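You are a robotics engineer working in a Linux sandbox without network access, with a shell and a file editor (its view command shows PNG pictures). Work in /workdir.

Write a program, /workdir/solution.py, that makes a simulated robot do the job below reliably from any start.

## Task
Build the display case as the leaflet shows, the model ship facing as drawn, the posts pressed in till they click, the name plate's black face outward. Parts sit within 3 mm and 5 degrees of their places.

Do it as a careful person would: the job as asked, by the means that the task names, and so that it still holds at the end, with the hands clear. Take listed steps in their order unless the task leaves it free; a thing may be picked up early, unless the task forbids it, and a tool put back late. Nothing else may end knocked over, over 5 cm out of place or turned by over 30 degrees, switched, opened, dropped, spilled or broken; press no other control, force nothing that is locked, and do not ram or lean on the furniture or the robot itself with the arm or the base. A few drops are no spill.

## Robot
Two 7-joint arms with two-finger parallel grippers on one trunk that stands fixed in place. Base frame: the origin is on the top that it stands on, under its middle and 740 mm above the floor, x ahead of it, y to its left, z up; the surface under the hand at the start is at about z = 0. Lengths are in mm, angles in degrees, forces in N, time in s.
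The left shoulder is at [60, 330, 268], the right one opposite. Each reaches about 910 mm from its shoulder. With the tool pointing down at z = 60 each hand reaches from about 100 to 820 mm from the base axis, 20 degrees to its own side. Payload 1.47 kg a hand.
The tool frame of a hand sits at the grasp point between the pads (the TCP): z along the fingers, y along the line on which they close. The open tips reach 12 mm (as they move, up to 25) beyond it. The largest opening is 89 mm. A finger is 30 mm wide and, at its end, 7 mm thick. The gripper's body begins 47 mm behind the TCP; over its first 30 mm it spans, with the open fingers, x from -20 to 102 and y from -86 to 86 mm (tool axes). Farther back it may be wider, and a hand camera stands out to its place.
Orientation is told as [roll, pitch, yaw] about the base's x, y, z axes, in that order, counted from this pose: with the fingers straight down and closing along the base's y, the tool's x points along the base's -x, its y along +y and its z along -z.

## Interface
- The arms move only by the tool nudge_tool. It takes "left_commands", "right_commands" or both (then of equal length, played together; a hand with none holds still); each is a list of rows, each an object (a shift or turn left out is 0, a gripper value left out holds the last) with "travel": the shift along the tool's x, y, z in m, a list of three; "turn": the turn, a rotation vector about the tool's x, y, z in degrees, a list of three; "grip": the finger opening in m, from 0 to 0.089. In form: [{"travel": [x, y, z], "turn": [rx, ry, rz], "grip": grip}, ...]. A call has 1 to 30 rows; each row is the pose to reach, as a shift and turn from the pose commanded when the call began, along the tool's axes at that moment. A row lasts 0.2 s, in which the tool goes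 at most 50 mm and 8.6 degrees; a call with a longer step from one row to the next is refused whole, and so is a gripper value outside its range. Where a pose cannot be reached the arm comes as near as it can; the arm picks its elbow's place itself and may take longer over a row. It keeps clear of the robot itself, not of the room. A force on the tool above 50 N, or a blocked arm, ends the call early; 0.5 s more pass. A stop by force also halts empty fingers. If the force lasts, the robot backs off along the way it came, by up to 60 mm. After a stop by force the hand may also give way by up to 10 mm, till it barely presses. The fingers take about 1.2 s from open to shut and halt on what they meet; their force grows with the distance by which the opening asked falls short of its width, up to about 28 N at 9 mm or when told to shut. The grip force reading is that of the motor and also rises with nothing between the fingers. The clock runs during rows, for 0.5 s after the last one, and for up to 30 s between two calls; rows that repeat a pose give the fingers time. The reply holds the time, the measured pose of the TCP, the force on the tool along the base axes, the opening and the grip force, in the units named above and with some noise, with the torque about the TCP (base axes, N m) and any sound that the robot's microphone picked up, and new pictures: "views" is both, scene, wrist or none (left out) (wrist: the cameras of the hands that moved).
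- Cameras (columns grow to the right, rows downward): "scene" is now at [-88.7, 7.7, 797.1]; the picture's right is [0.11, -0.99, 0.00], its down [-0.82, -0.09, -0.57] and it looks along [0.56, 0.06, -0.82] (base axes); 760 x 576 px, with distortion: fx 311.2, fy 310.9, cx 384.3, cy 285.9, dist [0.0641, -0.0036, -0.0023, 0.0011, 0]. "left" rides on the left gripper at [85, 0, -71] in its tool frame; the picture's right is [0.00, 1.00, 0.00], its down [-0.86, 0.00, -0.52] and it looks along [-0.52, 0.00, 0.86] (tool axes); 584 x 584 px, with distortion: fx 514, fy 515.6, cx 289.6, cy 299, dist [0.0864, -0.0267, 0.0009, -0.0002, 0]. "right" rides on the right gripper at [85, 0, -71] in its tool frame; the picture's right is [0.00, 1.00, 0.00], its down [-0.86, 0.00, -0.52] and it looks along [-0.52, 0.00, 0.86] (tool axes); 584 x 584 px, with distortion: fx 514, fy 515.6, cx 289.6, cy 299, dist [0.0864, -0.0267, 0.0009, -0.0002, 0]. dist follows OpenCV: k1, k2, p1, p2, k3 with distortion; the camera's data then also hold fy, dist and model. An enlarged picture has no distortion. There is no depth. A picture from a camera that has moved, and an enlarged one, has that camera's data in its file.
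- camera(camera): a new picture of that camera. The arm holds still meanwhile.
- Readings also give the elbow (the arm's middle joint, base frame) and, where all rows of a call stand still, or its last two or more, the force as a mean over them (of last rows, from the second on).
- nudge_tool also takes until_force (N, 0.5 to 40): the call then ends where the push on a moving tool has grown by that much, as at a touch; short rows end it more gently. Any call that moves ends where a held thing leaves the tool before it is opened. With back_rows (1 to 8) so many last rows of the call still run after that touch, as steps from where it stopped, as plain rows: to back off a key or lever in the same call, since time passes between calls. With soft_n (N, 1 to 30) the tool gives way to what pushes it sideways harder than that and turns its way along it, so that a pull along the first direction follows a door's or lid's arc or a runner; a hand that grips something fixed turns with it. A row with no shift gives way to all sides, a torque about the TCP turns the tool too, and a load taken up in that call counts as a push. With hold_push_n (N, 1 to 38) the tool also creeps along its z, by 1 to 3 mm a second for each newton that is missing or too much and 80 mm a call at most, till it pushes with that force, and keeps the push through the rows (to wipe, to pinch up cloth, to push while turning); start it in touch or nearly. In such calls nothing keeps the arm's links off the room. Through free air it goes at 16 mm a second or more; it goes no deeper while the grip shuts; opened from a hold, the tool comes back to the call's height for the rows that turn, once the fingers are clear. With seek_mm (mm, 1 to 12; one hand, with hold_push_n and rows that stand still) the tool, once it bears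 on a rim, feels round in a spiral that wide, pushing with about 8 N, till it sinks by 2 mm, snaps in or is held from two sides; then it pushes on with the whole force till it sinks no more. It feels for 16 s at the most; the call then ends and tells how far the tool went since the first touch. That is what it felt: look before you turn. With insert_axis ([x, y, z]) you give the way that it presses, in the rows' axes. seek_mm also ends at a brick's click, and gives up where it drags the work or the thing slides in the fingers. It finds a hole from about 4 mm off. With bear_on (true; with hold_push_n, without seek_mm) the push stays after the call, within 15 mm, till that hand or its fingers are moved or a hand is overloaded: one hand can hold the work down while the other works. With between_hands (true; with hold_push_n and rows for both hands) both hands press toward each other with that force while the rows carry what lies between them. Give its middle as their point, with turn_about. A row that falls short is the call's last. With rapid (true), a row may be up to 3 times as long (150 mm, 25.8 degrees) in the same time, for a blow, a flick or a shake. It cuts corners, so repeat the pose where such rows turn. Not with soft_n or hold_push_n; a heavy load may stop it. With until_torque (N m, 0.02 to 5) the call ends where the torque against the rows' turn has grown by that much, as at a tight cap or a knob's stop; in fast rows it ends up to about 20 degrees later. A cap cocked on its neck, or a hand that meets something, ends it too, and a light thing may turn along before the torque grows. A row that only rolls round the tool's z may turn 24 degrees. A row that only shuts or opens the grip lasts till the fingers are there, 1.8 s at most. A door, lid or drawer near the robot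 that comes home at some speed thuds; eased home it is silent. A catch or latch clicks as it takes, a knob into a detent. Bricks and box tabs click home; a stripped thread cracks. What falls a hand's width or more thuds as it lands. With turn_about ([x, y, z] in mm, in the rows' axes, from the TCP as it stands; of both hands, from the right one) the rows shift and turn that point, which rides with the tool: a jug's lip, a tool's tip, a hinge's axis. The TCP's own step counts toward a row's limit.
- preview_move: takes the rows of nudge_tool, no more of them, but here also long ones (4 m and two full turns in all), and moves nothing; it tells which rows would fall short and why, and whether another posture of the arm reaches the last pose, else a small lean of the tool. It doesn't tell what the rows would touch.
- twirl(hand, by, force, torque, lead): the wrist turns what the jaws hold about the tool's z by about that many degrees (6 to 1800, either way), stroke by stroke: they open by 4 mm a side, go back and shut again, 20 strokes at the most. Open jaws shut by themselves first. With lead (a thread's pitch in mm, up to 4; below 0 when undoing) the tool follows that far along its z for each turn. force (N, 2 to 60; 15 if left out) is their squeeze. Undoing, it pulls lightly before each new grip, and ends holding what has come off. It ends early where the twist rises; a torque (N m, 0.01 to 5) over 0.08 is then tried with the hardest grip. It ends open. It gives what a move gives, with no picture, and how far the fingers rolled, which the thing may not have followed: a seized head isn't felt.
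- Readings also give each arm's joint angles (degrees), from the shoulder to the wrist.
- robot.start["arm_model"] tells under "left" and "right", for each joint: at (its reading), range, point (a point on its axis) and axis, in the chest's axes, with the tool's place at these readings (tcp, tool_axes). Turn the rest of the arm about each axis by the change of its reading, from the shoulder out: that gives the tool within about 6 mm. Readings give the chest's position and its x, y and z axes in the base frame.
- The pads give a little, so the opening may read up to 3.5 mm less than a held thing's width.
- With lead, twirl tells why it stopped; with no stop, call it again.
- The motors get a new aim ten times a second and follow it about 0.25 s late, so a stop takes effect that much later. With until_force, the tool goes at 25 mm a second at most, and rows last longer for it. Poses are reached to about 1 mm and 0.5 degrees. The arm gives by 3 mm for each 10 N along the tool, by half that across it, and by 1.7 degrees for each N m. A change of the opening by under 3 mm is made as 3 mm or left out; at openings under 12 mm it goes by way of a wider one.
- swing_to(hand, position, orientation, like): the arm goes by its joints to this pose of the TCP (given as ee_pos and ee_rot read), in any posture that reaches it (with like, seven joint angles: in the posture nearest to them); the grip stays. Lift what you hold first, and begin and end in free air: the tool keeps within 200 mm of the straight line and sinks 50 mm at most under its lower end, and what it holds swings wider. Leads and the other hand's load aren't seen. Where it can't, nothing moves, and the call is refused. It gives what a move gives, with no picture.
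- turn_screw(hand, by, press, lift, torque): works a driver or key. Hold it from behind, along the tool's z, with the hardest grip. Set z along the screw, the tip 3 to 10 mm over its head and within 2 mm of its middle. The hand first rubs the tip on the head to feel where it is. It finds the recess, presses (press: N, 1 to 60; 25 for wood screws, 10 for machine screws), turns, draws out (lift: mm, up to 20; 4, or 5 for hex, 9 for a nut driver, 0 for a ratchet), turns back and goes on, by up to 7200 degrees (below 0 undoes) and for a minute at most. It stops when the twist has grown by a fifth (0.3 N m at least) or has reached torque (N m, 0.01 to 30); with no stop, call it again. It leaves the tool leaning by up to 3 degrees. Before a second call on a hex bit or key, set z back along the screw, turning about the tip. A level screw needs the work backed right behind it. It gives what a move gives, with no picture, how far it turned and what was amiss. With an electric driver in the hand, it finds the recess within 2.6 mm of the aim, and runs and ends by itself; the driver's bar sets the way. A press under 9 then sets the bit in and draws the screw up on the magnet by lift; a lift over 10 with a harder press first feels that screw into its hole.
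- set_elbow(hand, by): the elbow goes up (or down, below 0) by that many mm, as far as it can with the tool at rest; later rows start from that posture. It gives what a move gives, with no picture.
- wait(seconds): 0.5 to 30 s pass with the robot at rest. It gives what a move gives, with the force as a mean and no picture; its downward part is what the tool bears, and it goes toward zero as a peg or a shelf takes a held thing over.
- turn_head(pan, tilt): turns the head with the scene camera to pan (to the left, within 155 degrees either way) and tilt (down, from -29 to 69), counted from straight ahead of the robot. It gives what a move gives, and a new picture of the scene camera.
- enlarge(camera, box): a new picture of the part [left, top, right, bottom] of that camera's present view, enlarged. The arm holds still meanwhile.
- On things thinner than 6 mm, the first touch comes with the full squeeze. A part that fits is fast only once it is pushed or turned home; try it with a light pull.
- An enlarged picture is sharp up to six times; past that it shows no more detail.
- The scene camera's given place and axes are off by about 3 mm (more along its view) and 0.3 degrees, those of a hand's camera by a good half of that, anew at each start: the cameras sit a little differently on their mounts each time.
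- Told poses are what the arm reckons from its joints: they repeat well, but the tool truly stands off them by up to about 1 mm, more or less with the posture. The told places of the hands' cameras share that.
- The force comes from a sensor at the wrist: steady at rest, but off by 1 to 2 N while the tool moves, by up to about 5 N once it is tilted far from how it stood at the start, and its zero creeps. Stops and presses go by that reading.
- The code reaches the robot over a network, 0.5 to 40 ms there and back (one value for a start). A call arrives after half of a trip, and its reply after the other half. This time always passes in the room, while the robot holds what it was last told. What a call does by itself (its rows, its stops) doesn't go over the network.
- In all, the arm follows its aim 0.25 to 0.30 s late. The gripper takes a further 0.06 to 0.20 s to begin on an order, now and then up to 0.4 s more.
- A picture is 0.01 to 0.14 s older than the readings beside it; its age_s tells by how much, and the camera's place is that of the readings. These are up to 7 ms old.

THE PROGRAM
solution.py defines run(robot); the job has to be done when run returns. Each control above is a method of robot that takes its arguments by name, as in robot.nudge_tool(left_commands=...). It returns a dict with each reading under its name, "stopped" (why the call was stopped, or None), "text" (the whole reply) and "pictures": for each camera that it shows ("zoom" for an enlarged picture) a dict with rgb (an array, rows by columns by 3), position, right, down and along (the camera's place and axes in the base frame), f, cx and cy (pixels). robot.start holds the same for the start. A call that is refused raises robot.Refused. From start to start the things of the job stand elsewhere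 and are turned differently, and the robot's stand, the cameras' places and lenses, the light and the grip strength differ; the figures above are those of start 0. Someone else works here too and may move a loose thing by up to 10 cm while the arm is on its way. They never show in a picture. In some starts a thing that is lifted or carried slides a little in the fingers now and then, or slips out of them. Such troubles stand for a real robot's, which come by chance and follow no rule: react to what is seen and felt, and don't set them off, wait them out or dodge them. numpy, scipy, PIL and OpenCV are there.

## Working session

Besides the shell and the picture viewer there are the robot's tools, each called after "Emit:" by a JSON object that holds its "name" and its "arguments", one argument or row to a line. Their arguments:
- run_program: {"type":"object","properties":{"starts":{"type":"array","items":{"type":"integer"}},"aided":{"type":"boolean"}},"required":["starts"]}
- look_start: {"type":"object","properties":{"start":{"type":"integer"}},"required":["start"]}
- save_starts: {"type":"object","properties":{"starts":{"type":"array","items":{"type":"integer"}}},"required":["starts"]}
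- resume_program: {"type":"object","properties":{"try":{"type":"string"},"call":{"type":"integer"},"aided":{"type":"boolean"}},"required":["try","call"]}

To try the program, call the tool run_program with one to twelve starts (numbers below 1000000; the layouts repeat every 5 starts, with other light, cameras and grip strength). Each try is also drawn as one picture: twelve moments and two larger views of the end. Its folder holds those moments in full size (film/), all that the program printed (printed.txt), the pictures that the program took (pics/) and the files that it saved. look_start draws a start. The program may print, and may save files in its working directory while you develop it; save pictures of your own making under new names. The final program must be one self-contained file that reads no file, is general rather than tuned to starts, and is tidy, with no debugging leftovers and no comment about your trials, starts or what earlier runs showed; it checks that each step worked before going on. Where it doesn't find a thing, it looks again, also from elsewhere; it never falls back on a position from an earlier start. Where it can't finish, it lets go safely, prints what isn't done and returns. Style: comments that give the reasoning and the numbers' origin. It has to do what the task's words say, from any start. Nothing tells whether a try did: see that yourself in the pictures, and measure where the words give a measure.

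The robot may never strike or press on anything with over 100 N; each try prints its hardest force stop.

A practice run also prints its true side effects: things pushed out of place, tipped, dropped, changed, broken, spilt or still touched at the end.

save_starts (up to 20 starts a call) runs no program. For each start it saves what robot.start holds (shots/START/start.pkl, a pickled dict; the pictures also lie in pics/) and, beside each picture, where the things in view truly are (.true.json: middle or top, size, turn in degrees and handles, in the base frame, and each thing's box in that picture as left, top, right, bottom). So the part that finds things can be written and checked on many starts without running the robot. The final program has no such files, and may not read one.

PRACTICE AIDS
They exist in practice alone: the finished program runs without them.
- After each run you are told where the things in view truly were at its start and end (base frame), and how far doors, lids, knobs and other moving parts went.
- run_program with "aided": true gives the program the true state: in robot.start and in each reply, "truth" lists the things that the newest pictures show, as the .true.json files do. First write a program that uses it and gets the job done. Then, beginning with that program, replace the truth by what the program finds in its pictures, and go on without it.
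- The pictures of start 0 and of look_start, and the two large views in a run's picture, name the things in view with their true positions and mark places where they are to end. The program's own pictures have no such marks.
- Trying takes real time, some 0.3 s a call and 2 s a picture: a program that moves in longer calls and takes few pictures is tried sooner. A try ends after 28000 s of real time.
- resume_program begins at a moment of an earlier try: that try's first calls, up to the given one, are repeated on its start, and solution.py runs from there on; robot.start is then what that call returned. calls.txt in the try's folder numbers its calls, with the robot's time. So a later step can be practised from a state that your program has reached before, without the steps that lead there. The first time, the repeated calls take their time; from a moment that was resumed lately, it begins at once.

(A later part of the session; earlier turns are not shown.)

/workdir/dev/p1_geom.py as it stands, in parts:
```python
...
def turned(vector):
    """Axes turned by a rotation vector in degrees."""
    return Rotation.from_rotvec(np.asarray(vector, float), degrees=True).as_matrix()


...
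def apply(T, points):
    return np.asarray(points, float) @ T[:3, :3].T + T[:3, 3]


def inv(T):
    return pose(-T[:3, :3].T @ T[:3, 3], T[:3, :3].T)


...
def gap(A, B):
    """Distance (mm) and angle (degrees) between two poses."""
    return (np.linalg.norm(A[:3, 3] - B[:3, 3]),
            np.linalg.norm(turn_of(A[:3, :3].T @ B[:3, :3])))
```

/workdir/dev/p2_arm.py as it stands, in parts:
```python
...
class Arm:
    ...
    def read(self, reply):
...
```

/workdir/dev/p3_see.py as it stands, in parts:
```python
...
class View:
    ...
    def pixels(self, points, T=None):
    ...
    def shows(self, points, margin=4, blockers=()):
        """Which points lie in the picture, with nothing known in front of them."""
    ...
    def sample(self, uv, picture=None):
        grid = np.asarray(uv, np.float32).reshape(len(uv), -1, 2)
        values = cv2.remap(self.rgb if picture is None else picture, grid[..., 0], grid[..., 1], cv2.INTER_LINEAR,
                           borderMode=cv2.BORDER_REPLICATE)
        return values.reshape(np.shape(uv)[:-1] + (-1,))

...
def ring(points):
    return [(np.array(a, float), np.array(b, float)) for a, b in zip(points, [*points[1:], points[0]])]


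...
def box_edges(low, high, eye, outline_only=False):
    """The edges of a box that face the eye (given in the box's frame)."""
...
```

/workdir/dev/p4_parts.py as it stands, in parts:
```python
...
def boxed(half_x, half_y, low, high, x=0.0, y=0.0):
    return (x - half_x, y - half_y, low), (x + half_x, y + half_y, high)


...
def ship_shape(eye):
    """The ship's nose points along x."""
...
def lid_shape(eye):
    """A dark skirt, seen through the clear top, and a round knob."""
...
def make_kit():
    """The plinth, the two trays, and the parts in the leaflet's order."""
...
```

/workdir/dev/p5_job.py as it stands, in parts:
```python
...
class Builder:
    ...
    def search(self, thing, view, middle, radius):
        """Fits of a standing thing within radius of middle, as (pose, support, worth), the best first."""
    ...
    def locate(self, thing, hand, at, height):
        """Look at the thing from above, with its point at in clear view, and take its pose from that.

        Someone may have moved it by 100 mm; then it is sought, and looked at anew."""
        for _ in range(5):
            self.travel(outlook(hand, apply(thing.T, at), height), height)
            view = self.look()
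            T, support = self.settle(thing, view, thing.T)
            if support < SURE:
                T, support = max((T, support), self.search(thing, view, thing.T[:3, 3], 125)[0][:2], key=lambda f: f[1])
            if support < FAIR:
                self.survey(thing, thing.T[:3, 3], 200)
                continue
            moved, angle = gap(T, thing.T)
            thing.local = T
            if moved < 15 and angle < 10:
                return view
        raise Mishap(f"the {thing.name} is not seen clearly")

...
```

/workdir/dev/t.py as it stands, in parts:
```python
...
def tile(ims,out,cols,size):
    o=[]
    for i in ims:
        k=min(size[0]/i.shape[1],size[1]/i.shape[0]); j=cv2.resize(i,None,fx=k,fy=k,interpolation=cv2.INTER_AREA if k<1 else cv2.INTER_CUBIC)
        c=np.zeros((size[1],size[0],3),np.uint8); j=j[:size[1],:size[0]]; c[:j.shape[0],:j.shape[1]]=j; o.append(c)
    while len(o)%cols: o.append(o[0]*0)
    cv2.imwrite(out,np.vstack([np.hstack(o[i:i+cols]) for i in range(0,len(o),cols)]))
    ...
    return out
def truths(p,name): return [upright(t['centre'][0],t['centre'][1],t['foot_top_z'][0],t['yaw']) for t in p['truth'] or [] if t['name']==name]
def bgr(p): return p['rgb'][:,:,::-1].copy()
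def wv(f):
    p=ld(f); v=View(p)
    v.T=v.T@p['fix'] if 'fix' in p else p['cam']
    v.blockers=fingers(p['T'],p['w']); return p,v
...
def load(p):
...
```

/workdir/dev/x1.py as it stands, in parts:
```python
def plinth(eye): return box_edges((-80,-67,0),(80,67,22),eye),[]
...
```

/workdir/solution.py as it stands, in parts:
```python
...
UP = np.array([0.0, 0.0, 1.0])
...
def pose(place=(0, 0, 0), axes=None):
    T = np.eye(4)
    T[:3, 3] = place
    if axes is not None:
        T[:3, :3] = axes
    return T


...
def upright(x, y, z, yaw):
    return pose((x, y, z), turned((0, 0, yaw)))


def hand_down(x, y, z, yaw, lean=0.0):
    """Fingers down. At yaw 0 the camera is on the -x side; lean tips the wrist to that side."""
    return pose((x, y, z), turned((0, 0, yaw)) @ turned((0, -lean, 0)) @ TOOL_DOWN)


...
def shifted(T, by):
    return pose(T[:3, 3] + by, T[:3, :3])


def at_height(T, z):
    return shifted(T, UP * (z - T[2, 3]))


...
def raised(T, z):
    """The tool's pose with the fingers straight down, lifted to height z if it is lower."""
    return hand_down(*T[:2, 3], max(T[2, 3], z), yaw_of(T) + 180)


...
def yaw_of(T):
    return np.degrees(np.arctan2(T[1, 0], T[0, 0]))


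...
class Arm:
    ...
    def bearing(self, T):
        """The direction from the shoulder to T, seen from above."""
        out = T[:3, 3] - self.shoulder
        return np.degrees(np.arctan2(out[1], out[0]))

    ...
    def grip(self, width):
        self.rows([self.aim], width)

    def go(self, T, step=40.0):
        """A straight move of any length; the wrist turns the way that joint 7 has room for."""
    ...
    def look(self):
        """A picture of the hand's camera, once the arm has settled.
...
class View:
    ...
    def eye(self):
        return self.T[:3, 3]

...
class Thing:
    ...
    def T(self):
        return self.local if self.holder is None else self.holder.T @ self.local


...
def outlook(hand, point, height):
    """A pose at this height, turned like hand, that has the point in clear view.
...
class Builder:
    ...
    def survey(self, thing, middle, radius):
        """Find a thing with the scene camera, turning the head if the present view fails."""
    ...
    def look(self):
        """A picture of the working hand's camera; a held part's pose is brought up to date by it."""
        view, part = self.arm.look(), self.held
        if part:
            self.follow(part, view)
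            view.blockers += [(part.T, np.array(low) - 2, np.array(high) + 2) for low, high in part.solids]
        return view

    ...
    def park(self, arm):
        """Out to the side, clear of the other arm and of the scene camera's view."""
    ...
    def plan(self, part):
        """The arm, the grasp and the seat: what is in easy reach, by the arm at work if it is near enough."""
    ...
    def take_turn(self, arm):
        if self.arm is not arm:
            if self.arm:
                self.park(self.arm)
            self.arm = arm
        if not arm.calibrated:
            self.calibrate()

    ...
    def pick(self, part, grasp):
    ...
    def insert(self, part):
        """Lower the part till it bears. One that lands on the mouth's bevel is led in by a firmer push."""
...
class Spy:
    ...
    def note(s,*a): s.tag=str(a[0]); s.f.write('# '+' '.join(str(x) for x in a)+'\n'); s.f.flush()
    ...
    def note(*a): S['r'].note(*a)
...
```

```bash
cd /workdir; cat > dev/x2.py <<'EOF'

# ---- experiment: drop parts on purpose and photograph them
def _x2():
    def build(self):
        R=self.robot; rng=np.random.default_rng(int(abs(R.start['pictures']['scene']['position'][0])*1000)+int(R.start['pictures']['scene']['rgb'].sum()%9973))
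        for arm in self.arms:
            arm.go(at_height(arm.aim, 340)); self.park(arm)
        for thing in (self.plinth, self.post_tray, self.pane_tray): self.survey(thing, np.array([480.0, 0, 0]), 650)
        for part in self.parts:
            if part.T is None: self.survey(part, self.post_tray.T[:3, 3], 220)
        needed = [self.plan(part)[0] for part in self.parts]
        for arm in sorted(set(needed), key=needed.index, reverse=True): self.take_turn(arm)
        P=self.parts; j=5+rng.integers(4)
        todo=[(P[0],'drop'),(P[1+rng.integers(2)],'drop'),(P[3+rng.integers(2)],'drop')]+[(P[k],'dump') for k in range(5,j)]+[(P[j],'drop'),(P[10],'drop')]
        if rng.random()<0.35: todo.insert(0,(P[9],'drop'))
        nd=0
        for part,what in todo:
            try:
                arm,grasp,part.seat=self.plan(part); self.take_turn(arm); self.pick(part,grasp)
                h=rng.uniform(10,120)
                if what=='dump':
                    arm.go(raised(arm.aim,230)); spot=[(400,-480),(250,-520),(540,-470)][nd] if self.pane_tray.T[1,3]<-50 else [(450,-130),(600,0),(330,-260)][nd]; nd+=1
                    if arm.side=='left' and self.pane_tray.T[1,3]<-50: spot=self.plinth.T[:2,3]+rng.normal(0,30,2)
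                    arm.go(hand_down(*spot,230,yaw_of(arm.aim)+180+rng.uniform(-40,40)))
                else: arm.go(shifted(arm.aim,np.r_[rng.normal(0,1.5,2),h]))
                arm.grip(min(part.width+8,85)); at=part.T[:3,3]*(1,1,0); part.holder,part.local=None,upright(*at,0)
                arm.go(raised(arm.aim,260)); arm.grip(89); R.note('lost %s %d %s h=%.0f'%(part.name,P.index(part),what,h))
                for turn in (-110,0,110):
                    arm.go(outlook(hand_down(0,0,0,arm.bearing(pose(at))+180+turn),at+UP*10,260)); self.look()
            except Mishap as m:
                print(part.name,m); self.arm.grip(70); part.holder=None; part.local=np.eye(4); self.arm.go(raised(self.arm.aim,260))
    Builder.build=build
_x2()
EOF
dev/mk; cat dev/x2.py >> solution.py
```

```text
(no output)
```

Emit:
{"name": "run_program", "arguments": {
  "starts": [0,1,2,3,4,5,6,7],
  "aided": true
}}

```text
start 0: the program ran to its end; ended at 390 s after 229 calls; force stops 0; side effects: none; picture: runs/017_start0/film.png
truly, at the start (base frame, mm): plinth middle [438.0, 8.0, 11.0], turned 95.0 degrees; star backdrop middle [359.0, -219.0, 53.0], turned 93.0 degrees; wide pane middle [402.0, -217.0, 53.0], turned 93.0 degrees; narrow pane middle [445.0, -214.0, 53.0], turned 93.0 degrees; narrow pane middle [488.0, -212.0, 53.0], turned 93.0 degrees; name plate middle [531.0, -210.0, 20.0], turned 93.0 degrees; model ship middle [546.0, 260.0, 35.0], turned 87.0 degrees; case lid middle [438.0, 265.0, 20.0], turned 87.0 degrees; corner post middle [338.0, 199.0, 60.0], turned 87.0 degrees; corner post middle [340.0, 247.0, 60.0], turned 87.0 degrees; corner post middle [343.0, 295.0, 60.0], turned 87.0 degrees; corner post middle [346.0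, 343.0, 60.0], turned 87.0 degrees; pane tray middle [444.0, -214.0, 11.0], turned 93.0 degrees; post tray middle [454.0, 264.0, 10.0], turned 87.0 degrees; display case leaflet middle [188.0, 60.0, 133.0], turned 90.0 degrees
truly, at the end (base frame, mm): plinth middle [438.0, 8.0, 11.0], turned 95.0 degrees; star backdrop middle [437.0, -509.0, 2.0], turned 53.0 degrees; wide pane middle [402.0, -217.0, 53.0], turned 93.0 degrees; narrow pane middle [231.0, -458.0, 2.0], turned 65.0 degrees; narrow pane middle [488.0, -212.0, 53.0], turned 93.0 degrees; name plate middle [531.0, -209.0, 20.0], turned 93.0 degrees; model ship middle [544.0, 296.0, 35.0], turned 91.0 degrees; case lid middle [438.0, 265.0, 20.0], turned 87.0 degrees; corner post middle [337.0, 199.0, 60.0], turned 87.0 degrees; corner post middle [340.0, 247.0, 60.0], turned 87.0 degrees; corner post middle [343.0, 295.0, 60.0], turned 87.0 degrees; corner post middle [336.0, 354.0, 27.0], turned 60.0 degrees; pane tray middle [444.0, -214.0, 11.0], turned 93.0 degrees; post tray middle [454.0, 264.0, 10.0], turned 87.0 degrees; display case leaflet middle [188.0, 60.0, 133.0], turned 90.0 degrees
narrow pane stopped in row 12 (right hand): the arm was blocked (forearm on something outside); the commanded pose is now the measured one

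start 1: the program ran to its end; ended at 393 s after 242 calls; force stops 0; side effects: case back on the floor; case side0 on the floor; case side1 on the floor; picture: runs/017_start1/film.png
truly, at the start (base frame, mm): plinth middle [480.0, 190.0, 11.0], turned 42.0 degrees; star backdrop middle [194.0, 50.0, 53.0], turned 56.0 degrees; wide pane middle [230.0, 26.0, 53.0], turned 56.0 degrees; narrow pane middle [265.0, 2.0, 53.0], turned 56.0 degrees; narrow pane middle [301.0, -22.0, 53.0], turned 56.0 degrees; name plate middle [337.0, -46.0, 20.0], turned 56.0 degrees; model ship middle [699.0, 301.0, 35.0], turned 48.0 degrees; case lid middle [619.0, 373.0, 20.0], turned 48.0 degrees; corner post middle [499.0, 384.0, 60.0], turned 48.0 degrees; corner post middle [531.0, 420.0, 60.0], turned 48.0 degrees; corner post middle [564.0, 456.0, 60.0], turned 48.0 degrees; corner post middle [596.0, 491.0, 60.0], turned 48.0 degrees; display case leaflet middle [322.0, 489.0, 133.0], turned 55.0 degrees; pane tray middle [265.0, 2.0, 11.0], turned 56.0 degrees; post tray middle [631.0, 362.0, 10.0], turned 48.0 degrees
truly, at the end (base frame, mm): plinth middle [480.0, 190.0, 11.0], turned 42.0 degrees; star backdrop middle [520.0, -182.0, -738.0], turned 54.0 degrees; wide pane middle [228.0, 27.0, 53.0], turned 56.0 degrees; narrow pane middle [306.0, -219.0, -738.0], turned 34.0 degrees; name plate middle [337.0, -46.0, 20.0], turned 56.0 degrees; model ship middle [696.0, 302.0, 35.0], turned 48.0 degrees; case lid middle [619.0, 373.0, 20.0], turned 48.0 degrees; corner post middle [499.0, 384.0, 60.0], turned 48.0 degrees; corner post middle [573.0, 390.0, 24.0], turned 113.0 degrees; corner post middle [609.0, 427.0, 24.0], turned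 46.0 degrees; corner post middle [596.0, 491.0, 60.0], turned 48.0 degrees; pane tray middle [265.0, 2.0, 11.0], turned 56.0 degrees
ship the left hand cannot reach [741. 299. 260.]
narrow pane the left hand cannot reach [ 349. -300.  260.]

start 2: the program ran to its end; ended at 311 s after 182 calls; force stops 0; side effects: case plate on the floor; picture: runs/017_start2/film.png
truly, at the start (base frame, mm): plinth middle [447.0, 121.0, 11.0], turned 74.0 degrees; star backdrop middle [350.0, -102.0, 53.0], turned 91.0 degrees; wide pane middle [393.0, -102.0, 53.0], turned 91.0 degrees; narrow pane middle [436.0, -101.0, 53.0], turned 91.0 degrees; narrow pane middle [479.0, -101.0, 53.0], turned 91.0 degrees; name plate middle [522.0, -100.0, 20.0], turned 91.0 degrees; model ship middle [526.0, 363.0, 35.0], turned 89.0 degrees; case lid middle [418.0, 363.0, 20.0], turned 89.0 degrees; corner post middle [322.0, 340.0, 60.0], turned 89.0 degrees; corner post middle [323.0, 388.0, 60.0], turned 89.0 degrees; corner post middle [323.0, 435.0, 60.0], turned 89.0 degrees; post tray middle [434.0, 362.0, 10.0], turned 89.0 degrees; pane tray middle [435.0, -101.0, 11.0], turned 91.0 degrees; display case leaflet middle [165.0, -9.0, 133.0], turned 90.0 degrees
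truly, at the end (base frame, mm): plinth middle [447.0, 121.0, 11.0], turned 74.0 degrees; star backdrop middle [352.0, -103.0, 53.0], turned 91.0 degrees; wide pane middle [393.0, -102.0, 53.0], turned 91.0 degrees; narrow pane middle [436.0, -101.0, 53.0], turned 91.0 degrees; narrow pane middle [479.0, -101.0, 53.0], turned 91.0 degrees; name plate middle [596.0, 4.0, -738.0], turned -166.0 degrees; model ship middle [525.0, 403.0, 35.0], turned 91.0 degrees; case lid middle [418.0, 363.0, 20.0], turned 89.0 degrees; corner post middle [365.0, 265.0, 12.0], turned 171.0 degrees; corner post middle [322.0, 339.0, 60.0], turned 89.0 degrees; corner post middle [343.0, 468.0, 16.0], turned -91.0 degrees; corner post middle [323.0, 435.0, 60.0], turned 89.0 degrees; pane tray middle [435.0, -101.0, 11.0], turned 91.0 degrees; post tray middle [434.0, 362.0, 10.0], turned 89.0 degrees; display case leaflet middle [165.0, -9.0, 133.0], turned 90.0 degrees

start 3: the program ran to its end; ended at 499 s after 287 calls; force stops 0; side effects: none; picture: runs/017_start3/film.png
truly, at the start (base frame, mm): plinth middle [408.0, 36.0, 11.0], turned 96.0 degrees; star backdrop middle [361.0, -203.0, 53.0], turned 88.0 degrees; wide pane middle [404.0, -205.0, 53.0], turned 88.0 degrees; narrow pane middle [447.0, -207.0, 53.0], turned 88.0 degrees; narrow pane middle [490.0, -209.0, 53.0], turned 88.0 degrees; name plate middle [533.0, -210.0, 20.0], turned 88.0 degrees; model ship middle [546.0, 263.0, 35.0], turned 89.0 degrees; case lid middle [438.0, 263.0, 20.0], turned 89.0 degrees; corner post middle [341.0, 192.0, 60.0], turned 89.0 degrees; corner post middle [341.0, 240.0, 60.0], turned 89.0 degrees; corner post middle [342.0, 288.0, 60.0],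 turned 89.0 degrees; corner post middle [342.0, 336.0, 60.0], turned 89.0 degrees; post tray middle [454.0, 263.0, 10.0], turned 89.0 degrees; pane tray middle [446.0, -207.0, 11.0], turned 88.0 degrees; display case leaflet middle [178.0, 38.0, 133.0], turned 95.0 degrees
truly, at the end (base frame, mm): plinth middle [408.0, 36.0, 11.0], turned 96.0 degrees; star backdrop middle [400.0, -480.0, 45.0], turned 119.0 degrees; wide pane middle [332.0, -199.0, 15.0], turned 88.0 degrees; narrow pane middle [238.0, -466.0, 2.0], turned 83.0 degrees; narrow pane middle [490.0, -459.0, 2.0], turned 79.0 degrees; name plate middle [538.0, -224.0, 17.0], turned 101.0 degrees; model ship middle [543.0, 262.0, 35.0], turned 89.0 degrees; case lid middle [437.0, 263.0, 20.0], turned 90.0 degrees; corner post middle [341.0, 221.0, 72.0], turned 89.0 degrees; corner post middle [341.0, 240.0, 60.0], turned 89.0 degrees; corner post middle [286.0, 299.0, 16.0], turned 19.0 degrees; corner post middle [342.0, 336.0, 60.0], turned 89.0 degrees; pane tray middle [445.0, -207.0, 11.0], turned 88.0 degrees; post tray middle [454.0, 263.0, 10.0], turned 89.0 degrees; display case leaflet middle [185.0, 41.0, 133.0], turned 93.0 degrees
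narrow pane stopped in row 12 (right hand): the arm was blocked (forearm on something outside); the commanded pose is now the measured one

start 4: the program ran to its end; ended at 305 s after 184 calls; force stops 0; side effects: none; picture: runs/017_start4/film.png
truly, at the start (base frame, mm): plinth middle [395.0, -6.0, 11.0], turned 93.0 degrees; star backdrop middle [359.0, -216.0, 53.0], turned 86.0 degrees; wide pane middle [401.0, -219.0, 53.0], turned 86.0 degrees; narrow pane middle [444.0, -222.0, 53.0], turned 86.0 degrees; narrow pane middle [487.0, -225.0, 53.0], turned 86.0 degrees; name plate middle [530.0, -228.0, 20.0], turned 86.0 degrees; model ship middle [520.0, 249.0, 35.0], turned 85.0 degrees; case lid middle [412.0, 257.0, 20.0], turned 85.0 degrees; corner post middle [311.0, 193.0, 60.0], turned 85.0 degrees; corner post middle [315.0, 241.0, 60.0], turned 85.0 degrees; corner post middle [319.0, 289.0, 60.0], turned 85.0 degrees; corner post middle [322.0, 337.0, 60.0], turned 85.0 degrees; post tray middle [428.0, 256.0, 10.0], turned 85.0 degrees; pane tray middle [443.0, -222.0, 11.0], turned 86.0 degrees; display case leaflet middle [164.0, -40.0, 133.0], turned 90.0 degrees
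truly, at the end (base frame, mm): plinth middle [395.0, -6.0, 11.0], turned 93.0 degrees; star backdrop middle [359.0, -216.0, 53.0], turned 86.0 degrees; wide pane middle [401.0, -219.0, 53.0], turned 86.0 degrees; narrow pane middle [444.0, -222.0, 53.0], turned 86.0 degrees; narrow pane middle [487.0, -225.0, 53.0], turned 86.0 degrees; name plate middle [530.0, -229.0, 20.0], turned 86.0 degrees; model ship middle [522.0, 249.0, 35.0], turned 86.0 degrees; case lid middle [412.0, 257.0, 20.0], turned 85.0 degrees; corner post middle [311.0, 193.0, 60.0], turned 86.0 degrees; corner post middle [315.0, 241.0, 60.0], turned 85.0 degrees; corner post middle [254.0, 324.0, 7.0], turned 126.0 degrees; corner post middle [322.0, 337.0, 60.0], turned 85.0 degrees; pane tray middle [443.0, -222.0, 11.0], turned 86.0 degrees; post tray middle [428.0, 256.0, 10.0], turned 85.0 degrees; display case leaflet middle [177.0, -45.0, 133.0], turned 94.0 degrees

start 5: the program ran to its end; ended at 373 s after 221 calls; force stops 0; side effects: none; picture: runs/017_start5/film.png
truly, at the start (base frame, mm): plinth middle [438.0, 8.0, 11.0], turned 95.0 degrees; star backdrop middle [359.0, -219.0, 53.0], turned 93.0 degrees; wide pane middle [402.0, -216.0, 53.0], turned 93.0 degrees; narrow pane middle [445.0, -214.0, 53.0], turned 93.0 degrees; narrow pane middle [488.0, -212.0, 53.0], turned 93.0 degrees; name plate middle [531.0, -210.0, 20.0], turned 93.0 degrees; model ship middle [546.0, 260.0, 35.0], turned 87.0 degrees; case lid middle [438.0, 265.0, 20.0], turned 87.0 degrees; corner post middle [338.0, 199.0, 60.0], turned 87.0 degrees; corner post middle [340.0, 247.0, 60.0], turned 87.0 degrees; corner post middle [343.0, 295.0, 60.0], turned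 87.0 degrees; corner post middle [346.0, 343.0, 60.0], turned 87.0 degrees; pane tray middle [444.0, -214.0, 11.0], turned 93.0 degrees; display case leaflet middle [188.0, 60.0, 133.0], turned 90.0 degrees; post tray middle [454.0, 264.0, 10.0], turned 87.0 degrees
truly, at the end (base frame, mm): plinth middle [438.0, 8.0, 11.0], turned 95.0 degrees; star backdrop middle [358.0, -500.0, 2.0], turned 115.0 degrees; wide pane middle [402.0, -215.0, 53.0], turned 93.0 degrees; narrow pane middle [271.0, -493.0, 45.0], turned 74.0 degrees; narrow pane middle [521.0, -226.0, 31.0], turned 98.0 degrees; name plate middle [531.0, -207.0, 20.0], turned 93.0 degrees; model ship middle [547.0, 296.0, 35.0], turned 91.0 degrees; case lid middle [438.0, 265.0, 20.0], turned 87.0 degrees; corner post middle [298.0, 204.0, 46.0], turned 86.0 degrees; corner post middle [340.0, 247.0, 60.0], turned 87.0 degrees; corner post middle [343.0, 295.0, 60.0], turned 87.0 degrees; corner post middle [346.0, 343.0, 60.0], turned 87.0 degrees; pane tray middle [444.0, -213.0, 11.0], turned 93.0 degrees; post tray middle [454.0, 264.0, 10.0], turned 87.0 degrees
narrow pane stopped in row 12 (right hand): the arm was blocked (forearm on something outside); the commanded pose is now the measured one
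name plate the fingers closed to 64.4 mm, not on the name plate

start 6: the program ran to its end; ended at 329 s after 194 calls; force stops 0; side effects: case back on the floor; picture: runs/017_start6/film.png
truly, at the start (base frame, mm): plinth middle [480.0, 190.0, 11.0], turned 42.0 degrees; star backdrop middle [194.0, 50.0, 53.0], turned 56.0 degrees; wide pane middle [230.0, 26.0, 53.0], turned 56.0 degrees; narrow pane middle [265.0, 2.0, 53.0], turned 56.0 degrees; narrow pane middle [301.0, -22.0, 53.0], turned 56.0 degrees; name plate middle [337.0, -46.0, 20.0], turned 56.0 degrees; model ship middle [699.0, 302.0, 35.0], turned 48.0 degrees; case lid middle [619.0, 373.0, 20.0], turned 48.0 degrees; corner post middle [499.0, 384.0, 60.0], turned 48.0 degrees; corner post middle [531.0, 420.0, 60.0], turned 48.0 degrees; corner post middle [564.0, 456.0, 60.0], turned 48.0 degrees; corner post middle [596.0, 491.0, 60.0], turned 48.0 degrees; display case leaflet middle [322.0, 489.0, 133.0], turned 55.0 degrees; post tray middle [630.0, 363.0, 10.0], turned 48.0 degrees; pane tray middle [265.0, 2.0, 11.0], turned 56.0 degrees
truly, at the end (base frame, mm): plinth middle [480.0, 190.0, 11.0], turned 42.0 degrees; wide pane middle [230.0, 26.0, 53.0], turned 56.0 degrees; narrow pane middle [268.0, -1.0, 66.0], turned 56.0 degrees; narrow pane middle [301.0, -22.0, 53.0], turned 56.0 degrees; name plate middle [332.0, -46.0, 17.0], turned 53.0 degrees; model ship middle [722.0, 324.0, 35.0], turned 47.0 degrees; case lid middle [619.0, 373.0, 20.0], turned 48.0 degrees; corner post middle [442.0, 346.0, 7.0], turned 65.0 degrees; corner post middle [531.0, 420.0, 60.0], turned 48.0 degrees; corner post middle [573.0, 480.0, 62.0], turned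 43.0 degrees; corner post middle [597.0, 491.0, 60.0], turned 48.0 degrees; pane tray middle [265.0, 3.0, 11.0], turned 56.0 degrees
ship the left hand cannot reach [745. 298. 260.]

start 7: the program ran to its end; ended at 359 s after 208 calls; force stops 0; side effects: none; picture: runs/017_start7/film.png
truly, at the start (base frame, mm): plinth middle [447.0, 121.0, 11.0], turned 74.0 degrees; star backdrop middle [350.0, -102.0, 53.0], turned 91.0 degrees; wide pane middle [393.0, -102.0, 53.0], turned 91.0 degrees; narrow pane middle [436.0, -101.0, 53.0], turned 91.0 degrees; narrow pane middle [479.0, -101.0, 53.0], turned 91.0 degrees; name plate middle [522.0, -100.0, 20.0], turned 91.0 degrees; model ship middle [526.0, 362.0, 35.0], turned 89.0 degrees; case lid middle [418.0, 362.0, 20.0], turned 89.0 degrees; corner post middle [322.0, 291.0, 60.0], turned 89.0 degrees; corner post middle [322.0, 339.0, 60.0], turned 89.0 degrees; corner post middle [323.0, 387.0, 60.0], turned 89.0 degrees; corner post middle [323.0, 435.0, 60.0], turned 89.0 degrees; post tray middle [434.0, 362.0, 10.0], turned 89.0 degrees; pane tray middle [435.0, -101.0, 11.0], turned 91.0 degrees; display case leaflet middle [165.0, -9.0, 133.0], turned 90.0 degrees
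truly, at the end (base frame, mm): plinth middle [447.0, 121.0, 11.0], turned 74.0 degrees; star backdrop middle [372.0, -102.0, 58.0], turned 91.0 degrees; wide pane middle [395.0, -102.0, 53.0], turned 91.0 degrees; narrow pane middle [436.0, -101.0, 53.0], turned 91.0 degrees; narrow pane middle [479.0, -101.0, 53.0], turned 91.0 degrees; name plate middle [522.0, -100.0, 20.0], turned 91.0 degrees; model ship middle [524.0, 364.0, 35.0], turned 89.0 degrees; case lid middle [420.0, 361.0, 20.0], turned 89.0 degrees; corner post middle [323.0, 283.0, 72.0], turned 94.0 degrees; corner post middle [322.0, 339.0, 60.0], turned 89.0 degrees; corner post middle [323.0, 388.0, 60.0], turned 91.0 degrees; corner post middle [323.0, 435.0, 60.0], turned 89.0 degrees; pane tray middle [435.0, -101.0, 11.0], turned 91.0 degrees; post tray middle [434.0, 362.0, 10.0], turned 89.0 degrees; display case leaflet middle [165.0, -9.0, 133.0], turned 90.0 degrees
```

```bash
cd /workdir; dev/mk; cat >> dev/t.py <<'EOF'

def drops(pat='.',runs='017'):
    """groups of pictures of dropped parts: (run, tag, index, files)"""
    out=[]
    for d in sorted(glob.glob(f'/workdir/runs/{runs}_*')):
        cur=None
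        for l in open(d+'/log.txt'):
            if l.startswith('# ') and not l.startswith('#  '):
                cur=None; m=re.match(r'# lost (.*) (\d+) (\w+) h=(\d+)',l)
                if m and re.search(pat,l): cur=[d.split('/')[-1],m.group(1),int(m.group(2)),m.group(3),int(m.group(4)),[]]; out.append(cur)
            elif cur and ' camera ' in l: cur[-1].append('%s/v%03d'%(d,int(l.split()[0])))
    return [o for o in out if o[-1]]
TN={'ship':'model ship','post':'corner post','lid':'case lid'}
def lost_truth(o):
    best=None
    for f in o[-1]:
        p=pickle.load(open(f+'.pk','rb')); at=[W for n,W in p['world'].items() if n==o[1]+str(o[2]+3)][0][:3,3]
        for t in p['truth']:
            if t['name']==TN.get(o[1],o[1]):
                k=np.linalg.norm(np.array(t['centre'][:2])-at[:2])-(60 if t['tilt']>5 and o[3]=='drop' else 0)
                if best is None or k<best[0]: best=(k,t,at)
    return best and best[1:]
EOF
python3 - <<'EOF'
exec(open('/workdir/dev/t.py').read())
ims=[]
for o in drops():
    lt=lost_truth(o)
    if not lt: print(o[0][4:],o[1:5],'not seen'); continue
    t,at=lt
    print(o[0][4:],o[1],o[3][:2],o[4],(np.array(t['centre'])-at).round().astype(int).tolist(),'tilt',t['tilt'],t['foot_top_z'],len(o[-1]))
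    if t['tilt']>3 or 'plate' in o[1] and t['centre'][2]!=20 or 'pane' in o[1] and t['centre'][2]!=53:
        p,v=wv(o[-1][min(1,len(o[-1])-1)]); c=v.pixels(np.array(t['centre'])); r=130
        im=cv2.getRectSubPix(bgr(p),(2*r,2*r),tuple(map(float,np.clip(c,r,584-r)))); cv2.putText(im,o[0][9:]+' '+o[1],(3,14),0,.5,(0,0,255),1); ims.append(im)
tile(ims,'/tmp/m.png',6,(260,260))
EOF
```

```text
start0 ship dr 67 [0, 39, 35] tilt 49 [-14.0, 84.0] 3
start0 post dr 13 [0, 0, 60] tilt 0 [8.0, 112.0] 3
start0 post dr 102 [-11, 12, 27] tilt 90 [20.0, 34.0] 3
start0 star backdrop du 83 [37, -29, 2] tilt 90 [0.0, 3.0] 3
start0 narrow pane dr 17 [0, -1, 53] tilt 0 [8.0, 98.0] 3
start0 name plate dr 27 [0, 0, 20] tilt 0 [8.0, 32.0] 3
start1 ship dr 101 [0, 1, 35] tilt 0 [5.0, 65.0] 1
start1 post dr 19 [43, -29, 24] tilt 91 [16.0, 32.0] 3
start1 post dr 108 [46, -32, 24] tilt 91 [16.0, 32.0] 3
start1 star backdrop du 22 [70, -53, -738] tilt 90 [-740.0, -737.0] 3
start1 narrow pane du 16 [-42, 33, -738] tilt 90 [-740.0, -737.0] 3
start1 narrow pane du 23 [-24, 41, -738] tilt 90 [-740.0, -737.0] 1
start1 wide pane dr 47 [-2, 0, 53] tilt 3 [8.0, 98.0] 3
start1 name plate dr 62 [1, 1, 20] tilt 0 [8.0, 32.0] 3
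start2 ship dr 120 [-1, 40, 35] tilt 49 [-14.0, 84.0] 3
start2 post dr 79 [47, -28, 12] tilt 90 [5.0, 19.0] 3
start2 post dr 56 [23, 82, 16] tilt 86 [4.0, 27.0] 3
start2 star backdrop dr 18 [1, 0, 53] tilt 3 [8.0, 98.0] 3
start2 name plate dr 100 [75, 103, -738] tilt 90 [-740.0, -737.0] 3
start3 lid dr 60 [0, -1, 20] tilt 0 [5.0, 35.0] 3
start3 ship dr 116 [0, 3, 35] tilt 0 [5.0, 65.0] 3
start3 post dr 107 [-1, 30, 72] tilt 8 [20.0, 125.0] 3
start3 post dr 66 [-58, 10, 16] tilt 101 [-1.0, 33.0] 3
start3 star backdrop du 39 [0, 1, 45] tilt 0 [0.0, 90.0] 3
start3 narrow pane du 39 [-49, 10, 2] tilt 90 [0.0, 3.0] 3
start3 wide pane dr 94 [-73, 5, 15] tilt 108 [0.0, 31.0] 3
start3 name plate dr 112 [7, -15, 17] tilt 90 [15.0, 18.0] 3
start4 ship dr 85 [1, 1, 35] tilt 0 [5.0, 65.0] 3
start4 post dr 106 [-1, -1, 60] tilt 0 [8.0, 112.0] 3
start4 post dr 37 [-65, 36, 7] tilt 90 [0.0, 14.0] 3
start4 star backdrop dr 21 [0, 1, 53] tilt 0 [8.0, 98.0] 3
start4 name plate dr 77 [0, -2, 20] tilt 0 [8.0, 32.0] 3
start5 ship dr 67 [1, 38, 35] tilt 49 [-14.0, 84.0] 3
start5 post dr 20 [-40, 3, 46] tilt 62 [14.0, 77.0] 3
start5 post dr 46 [0, 0, 60] tilt 0 [8.0, 112.0] 3
start5 star backdrop du 31 [-41, -19, 2] tilt 90 [0.0, 3.0] 3
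start5 narrow pane dr 98 [36, 2, 32] tilt 77 [20.0, 44.0] 3
start6 ship dr 31 [21, 24, 35] tilt 49 [-14.0, 84.0] 1
start6 post dr 32 [-58, -39, 7] tilt 90 [0.0, 14.0] 3
start6 post dr 81 [10, 27, 62] tilt 33 [13.0, 111.0] 3
start6 star backdrop du 11 [627, 296, -738] tilt 90 [-740.0, -737.0] 3
start6 narrow pane dr 24 [2, -1, 66] tilt 0 [21.0, 111.0] 3
start6 name plate dr 72 [-4, 3, 17] tilt 90 [15.0, 18.0] 3
start7 lid dr 67 [1, 0, 20] tilt 0 [5.0, 35.0] 3
start7 ship dr 22 [1, 2, 35] tilt 0 [5.0, 65.0] 3
start7 post dr 21 [1, -7, 72] tilt 0 [20.0, 124.0] 3
start7 post dr 28 [0, 1, 60] tilt 0 [8.0, 112.0] 3
start7 star backdrop dr 56 [24, -1, 58] tilt 30 [19.0, 98.0] 3
start7 name plate dr 30 [0, -3, 20] tilt 0 [8.0, 32.0] 3
```

View /tmp/m.png

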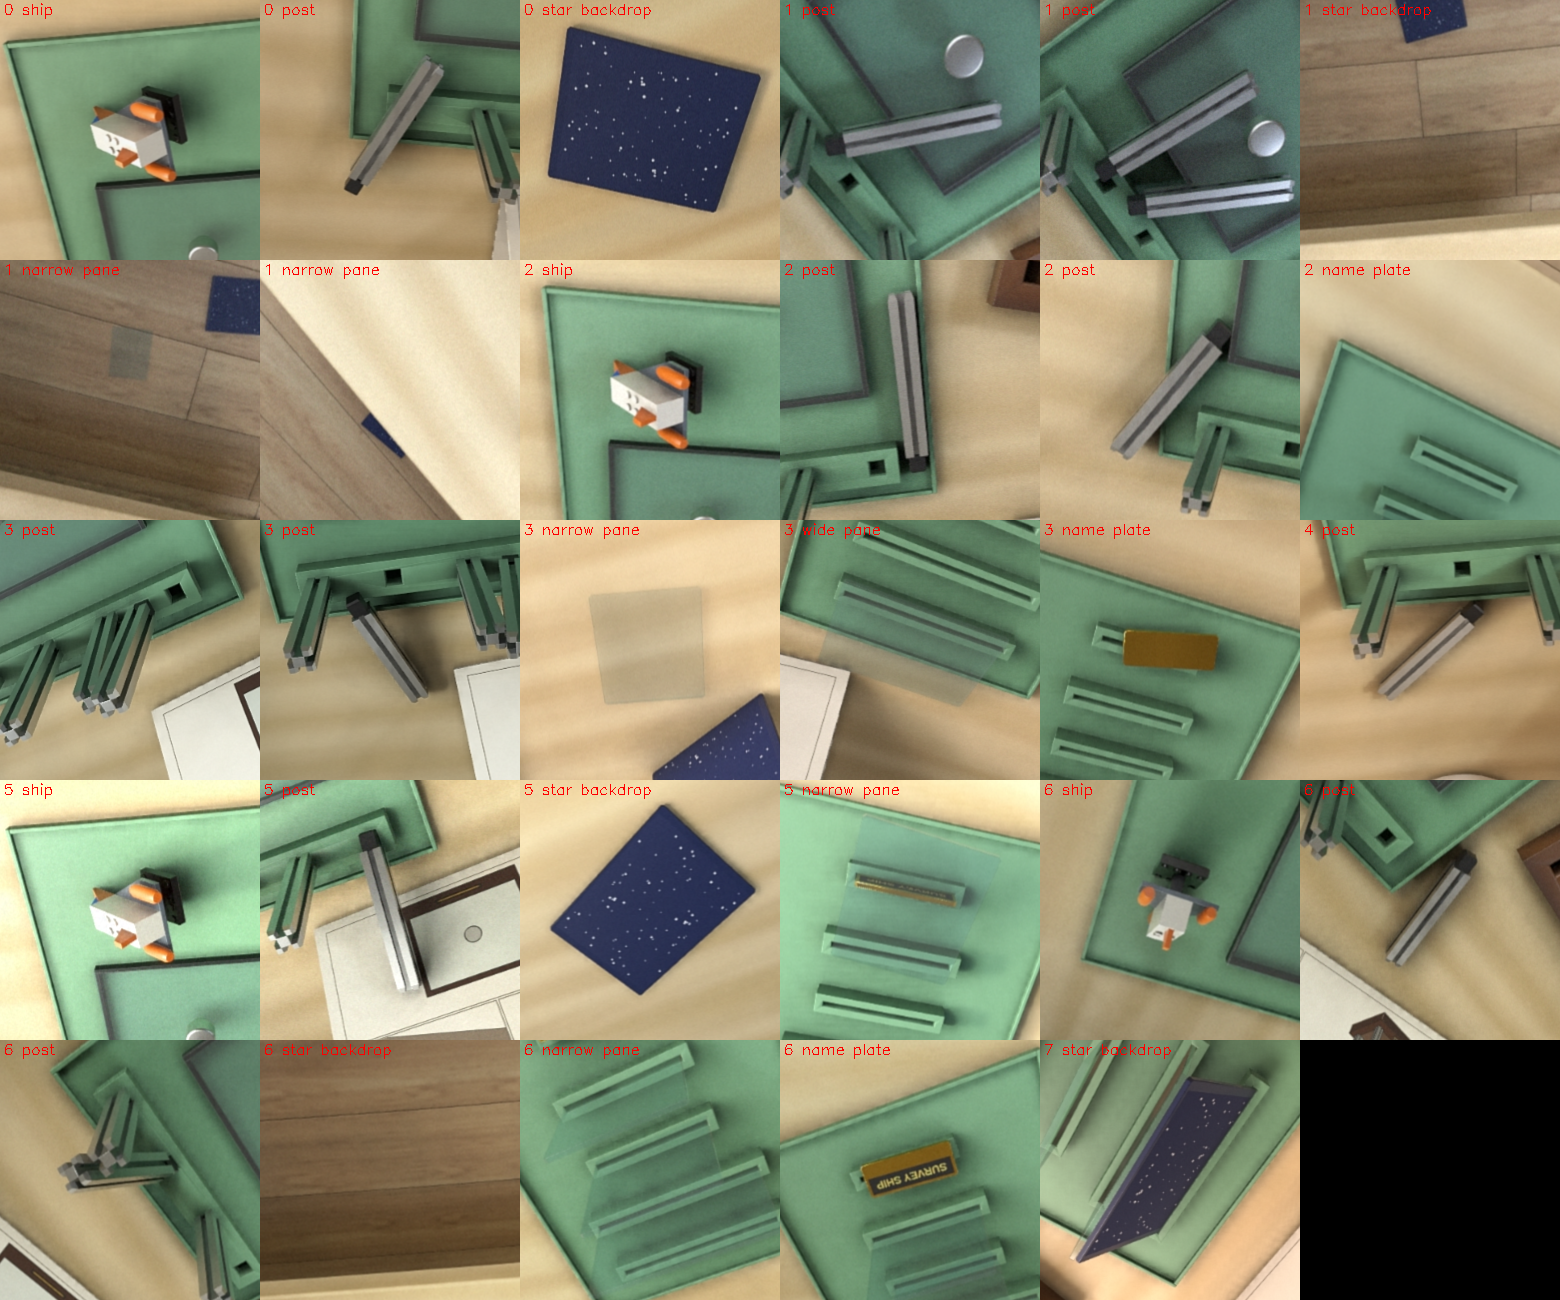

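```bash
cd /workdir; cat > dev/h.py <<'EOF'
def coarse_flow(view, blur, known):
    level = cv2.GaussianBlur(np.log(view.rgb + 20), (0, 0), 1.0)
    dx, dy = (cv2.Sobel(level, -1, *d) / 8 for d in ((1, 0), (0, 1)))
    flow = np.dstack([(dx * dx - dy * dy).mean(2), (2 * dx * dy).mean(2)])
    flow = cv2.GaussianBlur(flow, (0, 0), 1.0)
    size = np.linalg.norm(flow, axis=2, keepdims=True) + 1e-12
    flow = flow / size * size / (size + KF ** 2)
    return cv2.GaussianBlur(flow * known[..., None], (0, 0), blur)
KF=0.008
def unexplained(view, known):
    mask = np.ones(view.rgb.shape[:2], np.float32)
    for T, shape in known:
        for a, b in shape(apply(inv(T), view.eye))[0]:
            uv = view.pixels(apply(T, np.linspace(a, b, 6)))
            cv2.polylines(mask, [np.int32(np.round(uv))], False, 0, 7)
    return mask

def hunt(views, edges, attitudes, middle, radius, known, cell=3.0, count=30):
    ends = np.array(edges)
    centre = (ends.min((0, 1)) + ends.max((0, 1))) / 2
    pad = int(np.linalg.norm(ends - centre, axis=2).max() / cell) + 1
    n, levels = int(radius / cell), int(25 / cell) + 1
    xy = np.arange(-n - pad, n + pad + 1) * cell
    grid = np.stack(np.meshgrid(xy + middle[0], xy + middle[1], np.arange(levels + 2 * pad) * cell, indexing="ij"), -1)
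    points = grid.reshape(len(xy), -1, 3)
    field, seen = 0, 1.0
    for view in views:
        ray = points - view.eye
        far = np.linalg.norm(ray, axis=-1, keepdims=True)
        v = np.cross(ray, view.T[:3, 0]); v /= np.linalg.norm(v, axis=-1, keepdims=True)
        u = np.cross(v, ray / far)
        shown = view.shows(points)
        flow = view.sample(view.pixels(points), coarse_flow(view, 0.45 * cell * view.f[0] / np.linalg.norm(middle - view.eye), unexplained(view, known))) * shown[..., None]
        outer = lambda a, b: (a[..., :, None] * b[..., None, :]).reshape(*a.shape[:-1], 9).astype(np.float32)
        field = field + flow[..., :1] * (outer(v, v) - outer(u, u)) - 2 * flow[..., 1:] * outer(u, v)
        seen = seen + shown
    field = np.float32(field / seen[..., None]).reshape(*grid.shape[:3], 9).transpose(3, 2, 0, 1).copy()
    found = []
    for R in attitudes:
        lying = (ends - centre) @ R.T
        lowest = lying[..., 2].min()
        score, along, k = 0, {}, 0
        for a, b in lying:
            length = np.linalg.norm(b - a)
            d = np.outer(b - a, b - a).ravel() / length ** 2
            key = tuple(d.round(2))
            if key not in along:
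                along[key] = np.tensordot(np.float32(d), field[:levels + int(np.ptp(lying[..., 2]) / cell) + 1], 1)
            m = int(np.clip(length / cell / 2, 1, 10))
            for p in a + (b - a) * (np.arange(m)[:, None] + 0.5) / m:
                i, j, h = np.round((p - (0, 0, lowest)) / cell).astype(int) + (pad, pad, 0)
                score = score + along[key][h:h + levels, i:i + 2 * n + 1, j:j + 2 * n + 1]; k += 1
        h, i, j = np.unravel_index(score.argmax(), score.shape)
        found.append((score[h, i, j] / k, pose(grid[i + pad, j + pad, h] - lowest * UP - R @ centre, R)))
    found.sort(key=lambda f: -f[0]); best = []
    for s, T in found:
        if len(best) < count and all(np.linalg.norm(apply(T, centre) - apply(B, centre)) > 3 * cell or gap(T, B)[1] > 20 for _, B in best): best.append((s, T))
    return best

def pane_shape(half):
    return lambda eye: (box_edges(*boxed(half, 1.5, 0, 90), eye, outline_only=True), [])
def rect(hx,z0,z1,y=0): return ring([(-hx,y,z0),(hx,y,z0),(hx,y,z1),(-hx,y,z1)])
def atts(yaws, tilts): return [turned((0,0,a))@turned((0,b,0))@turned((t,0,0)) for a in yaws for t,b in tilts]
def model(name):
    if name=='post': return post_shape,[(a,b) for e in ((99,99,200),(-99,-99,-200)) for a,b in box_edges(*boxed(7,7,12,103),np.array(e))]+[(a,b) for e in ((99,99,200),(-99,-99,-200)) for a,b in box_edges(*boxed(5,5,0,12),np.array(e))], atts(range(0,360,5),[(t,0) for t in (0,8,18,30,42,54,66,78,90,102)]),52
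    if name=='ship': return ship_shape,ship_shape(np.array((-200.,0,300)))[0],[turned((0,0,a))@turned((0,b,0)) for a in range(0,360,8) for b in (0,49)],30
    if name=='lid': return lid_shape,lid_shape(np.array((0.,0,300)))[0],atts(range(0,180,4),[(0,0),(8,0),(-8,0),(0,8),(0,-8)]),15
    if name=='name plate': return plate_shape,rect(30,0,24),atts(range(0,360,8),[(t,b) for t in (0,30,60,90) for b in (0,-15,15)]),12
    h=38.5 if 'narrow' in name else 58.5
    return pane_shape(h),rect(h,0,90),atts(range(0,360,5),[(0,0),(10,0),(20,0),(30,0),(42,0),(54,0)]+[(t,b) for t in (66,78,90) for b in (0,-10,10)]),45
def world_known(p,o):
    K=[]; th=[B.plinth,B.post_tray,B.pane_tray,*B.parts]
    for i,t in enumerate(th):
        T=p['world'][t.name+str(i)]
        if i==o[2]+3 or T is None: continue
        if i>3 and t.name!='lid' and abs(T[2,3]-8)>2: continue
        K.append((T,t.shape or model(t.name)[0]))
    return K
B=Builder.__new__(Builder); B.plinth,B.post_tray,B.pane_tray,B.parts=make_kit()
EOF
cat > /tmp/h1.py <<'EOF'
exec(open('/workdir/dev/t.py').read()); exec(open('/workdir/dev/h.py').read())
for o in drops(sys.argv[1]):
    lt=lost_truth(o)
    if not lt or lt[0]['centre'][2]<0 or len(o[-1])<3: continue
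    t,at=lt; pv_=[wv(f) for f in o[-1]]; views=[v for p,v in pv_]
    shape,edges,A,zc=model(o[1]); t0=time.time()
    H=hunt(views,edges,A,at,105,world_known(pv_[0][0],o)); t1=time.time()-t0
    err=[np.linalg.norm(apply(T,(0,0,zc))-t['centre']) for s,T in H]; tl=[np.degrees(np.arccos(T[2,2])) for s,T in H]
    ok=[i for i in range(len(H)) if err[i]<12 and min(abs(tl[i]-t['tilt']),abs(180-tl[i]-t['tilt']))<15]
    print(o[0][9:],o[1],'tilt',t['tilt'],'%.0fs'%t1,'top %.3f e%.0f'%(H[0][0],err[0]),'| first ok',ok and '#%d %.3f e%.0f tilt %.0f'%(ok[0],H[ok[0]][0],err[ok[0]],tl[ok[0]]),flush=True)
EOF
export OMP_NUM_THREADS=1 OPENBLAS_NUM_THREADS=1; (python3 /tmp/h1.py 'post|lid' > /tmp/o1.txt 2>&1 &  python3 /tmp/h1.py 'pane|back|plate|ship' > /tmp/o2.txt 2>&1; wait); cat /tmp/o1.txt /tmp/o2.txt
```

```text
0 post tilt 0 15s top 0.271 e91 | first ok []
0 post tilt 90 13s top 0.214 e1 | first ok #0 0.214 e1 tilt 90
1 post tilt 91 13s top 0.301 e175 | first ok #1 0.288 e2 tilt 90
1 post tilt 91 13s top 0.308 e51 | first ok #2 0.290 e3 tilt 90
2 post tilt 90 18s top 0.260 e2 | first ok #0 0.260 e2 tilt 90
2 post tilt 86 20s top 0.254 e9 | first ok #0 0.254 e9 tilt 90
/tmp/h1.py:8: RuntimeWarning: invalid value encountered in arccos
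  err=[np.linalg.norm(apply(T,(0,0,zc))-t['centre']) for s,T in H]; tl=[np.degrees(np.arccos(T[2,2])) for s,T in H]
3 lid tilt 0 26s top 0.544 e1 | first ok #0 0.544 e1 tilt 0
3 post tilt 8 20s top 0.343 e119 | first ok []
3 post tilt 101 20s top 0.294 e188 | first ok #1 0.289 e6 tilt 90
4 post tilt 0 15s top 0.269 e111 | first ok []
4 post tilt 90 13s top 0.382 e9 | first ok #0 0.382 e9 tilt 78
5 post tilt 62 14s top 0.249 e6 | first ok #0 0.249 e6 tilt 66
5 post tilt 0 17s top 0.251 e106 | first ok []
6 post tilt 90 15s top 0.375 e4 | first ok #0 0.375 e4 tilt 90
6 post tilt 33 14s top 0.287 e132 | first ok []
7 lid tilt 0 21s top 0.574 e1 | first ok #0 0.574 e1 tilt 0
7 post tilt 0 16s top 0.284 e102 | first ok []
7 post tilt 0 19s top 0.272 e148 | first ok []
/tmp/h1.py:8: RuntimeWarning: invalid value encountered in arccos
  err=[np.linalg.norm(apply(T,(0,0,zc))-t['centre']) for s,T in H]; tl=[np.degrees(np.arccos(T[2,2])) for s,T in H]
0 ship tilt 49 4s top 0.179 e14 | first ok #1 0.170 e5 tilt 49
0 star backdrop tilt 90 17s top 0.558 e2 | first ok #0 0.558 e2 tilt 90
0 narrow pane tilt 0 10s top 0.248 e86 | first ok []
0 name plate tilt 0 3s top 0.357 e149 | first ok []
1 wide pane tilt 3 16s top 0.270 e135 | first ok []
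1 name plate tilt 0 3s top 0.392 e89 | first ok []
2 ship tilt 49 5s top 0.163 e10 | first ok #1 0.151 e5 tilt 49
2 star backdrop tilt 3 22s top 0.300 e115 | first ok []
3 ship tilt 0 6s top 0.242 e1 | first ok #0 0.242 e1 tilt 0
3 star backdrop tilt 0 22s top 0.307 e1 | first ok #0 0.307 e1 tilt 0
3 narrow pane tilt 90 16s top 0.313 e2 | first ok #0 0.313 e2 tilt 90
3 wide pane tilt 108 22s top 0.264 e109 | first ok []
3 name plate tilt 90 6s top 0.403 e92 | first ok #14 0.338 e2 tilt 90
4 ship tilt 0 5s top 0.295 e2 | first ok #0 0.295 e2 tilt 0
4 star backdrop tilt 0 17s top 0.370 e108 | first ok []
4 name plate tilt 0 4s top 0.348 e106 | first ok []
5 ship tilt 49 4s top 0.169 e4 | first ok #0 0.169 e4 tilt 49
5 star backdrop tilt 90 17s top 0.590 e1 | first ok #0 0.590 e1 tilt 90
5 narrow pane tilt 77 15s top 0.229 e101 | first ok #12 0.201 e3 tilt 78
6 narrow pane tilt 0 13s top 0.256 e108 | first ok []
6 name plate tilt 90 4s top 0.378 e122 | first ok #19 0.280 e1 tilt 90
7 ship tilt 0 4s top 0.225 e1 | first ok #0 0.225 e1 tilt 0
7 star backdrop tilt 30 17s top 0.309 e137 | first ok []
7 name plate tilt 0 4s top 0.381 e101 | first ok []
```

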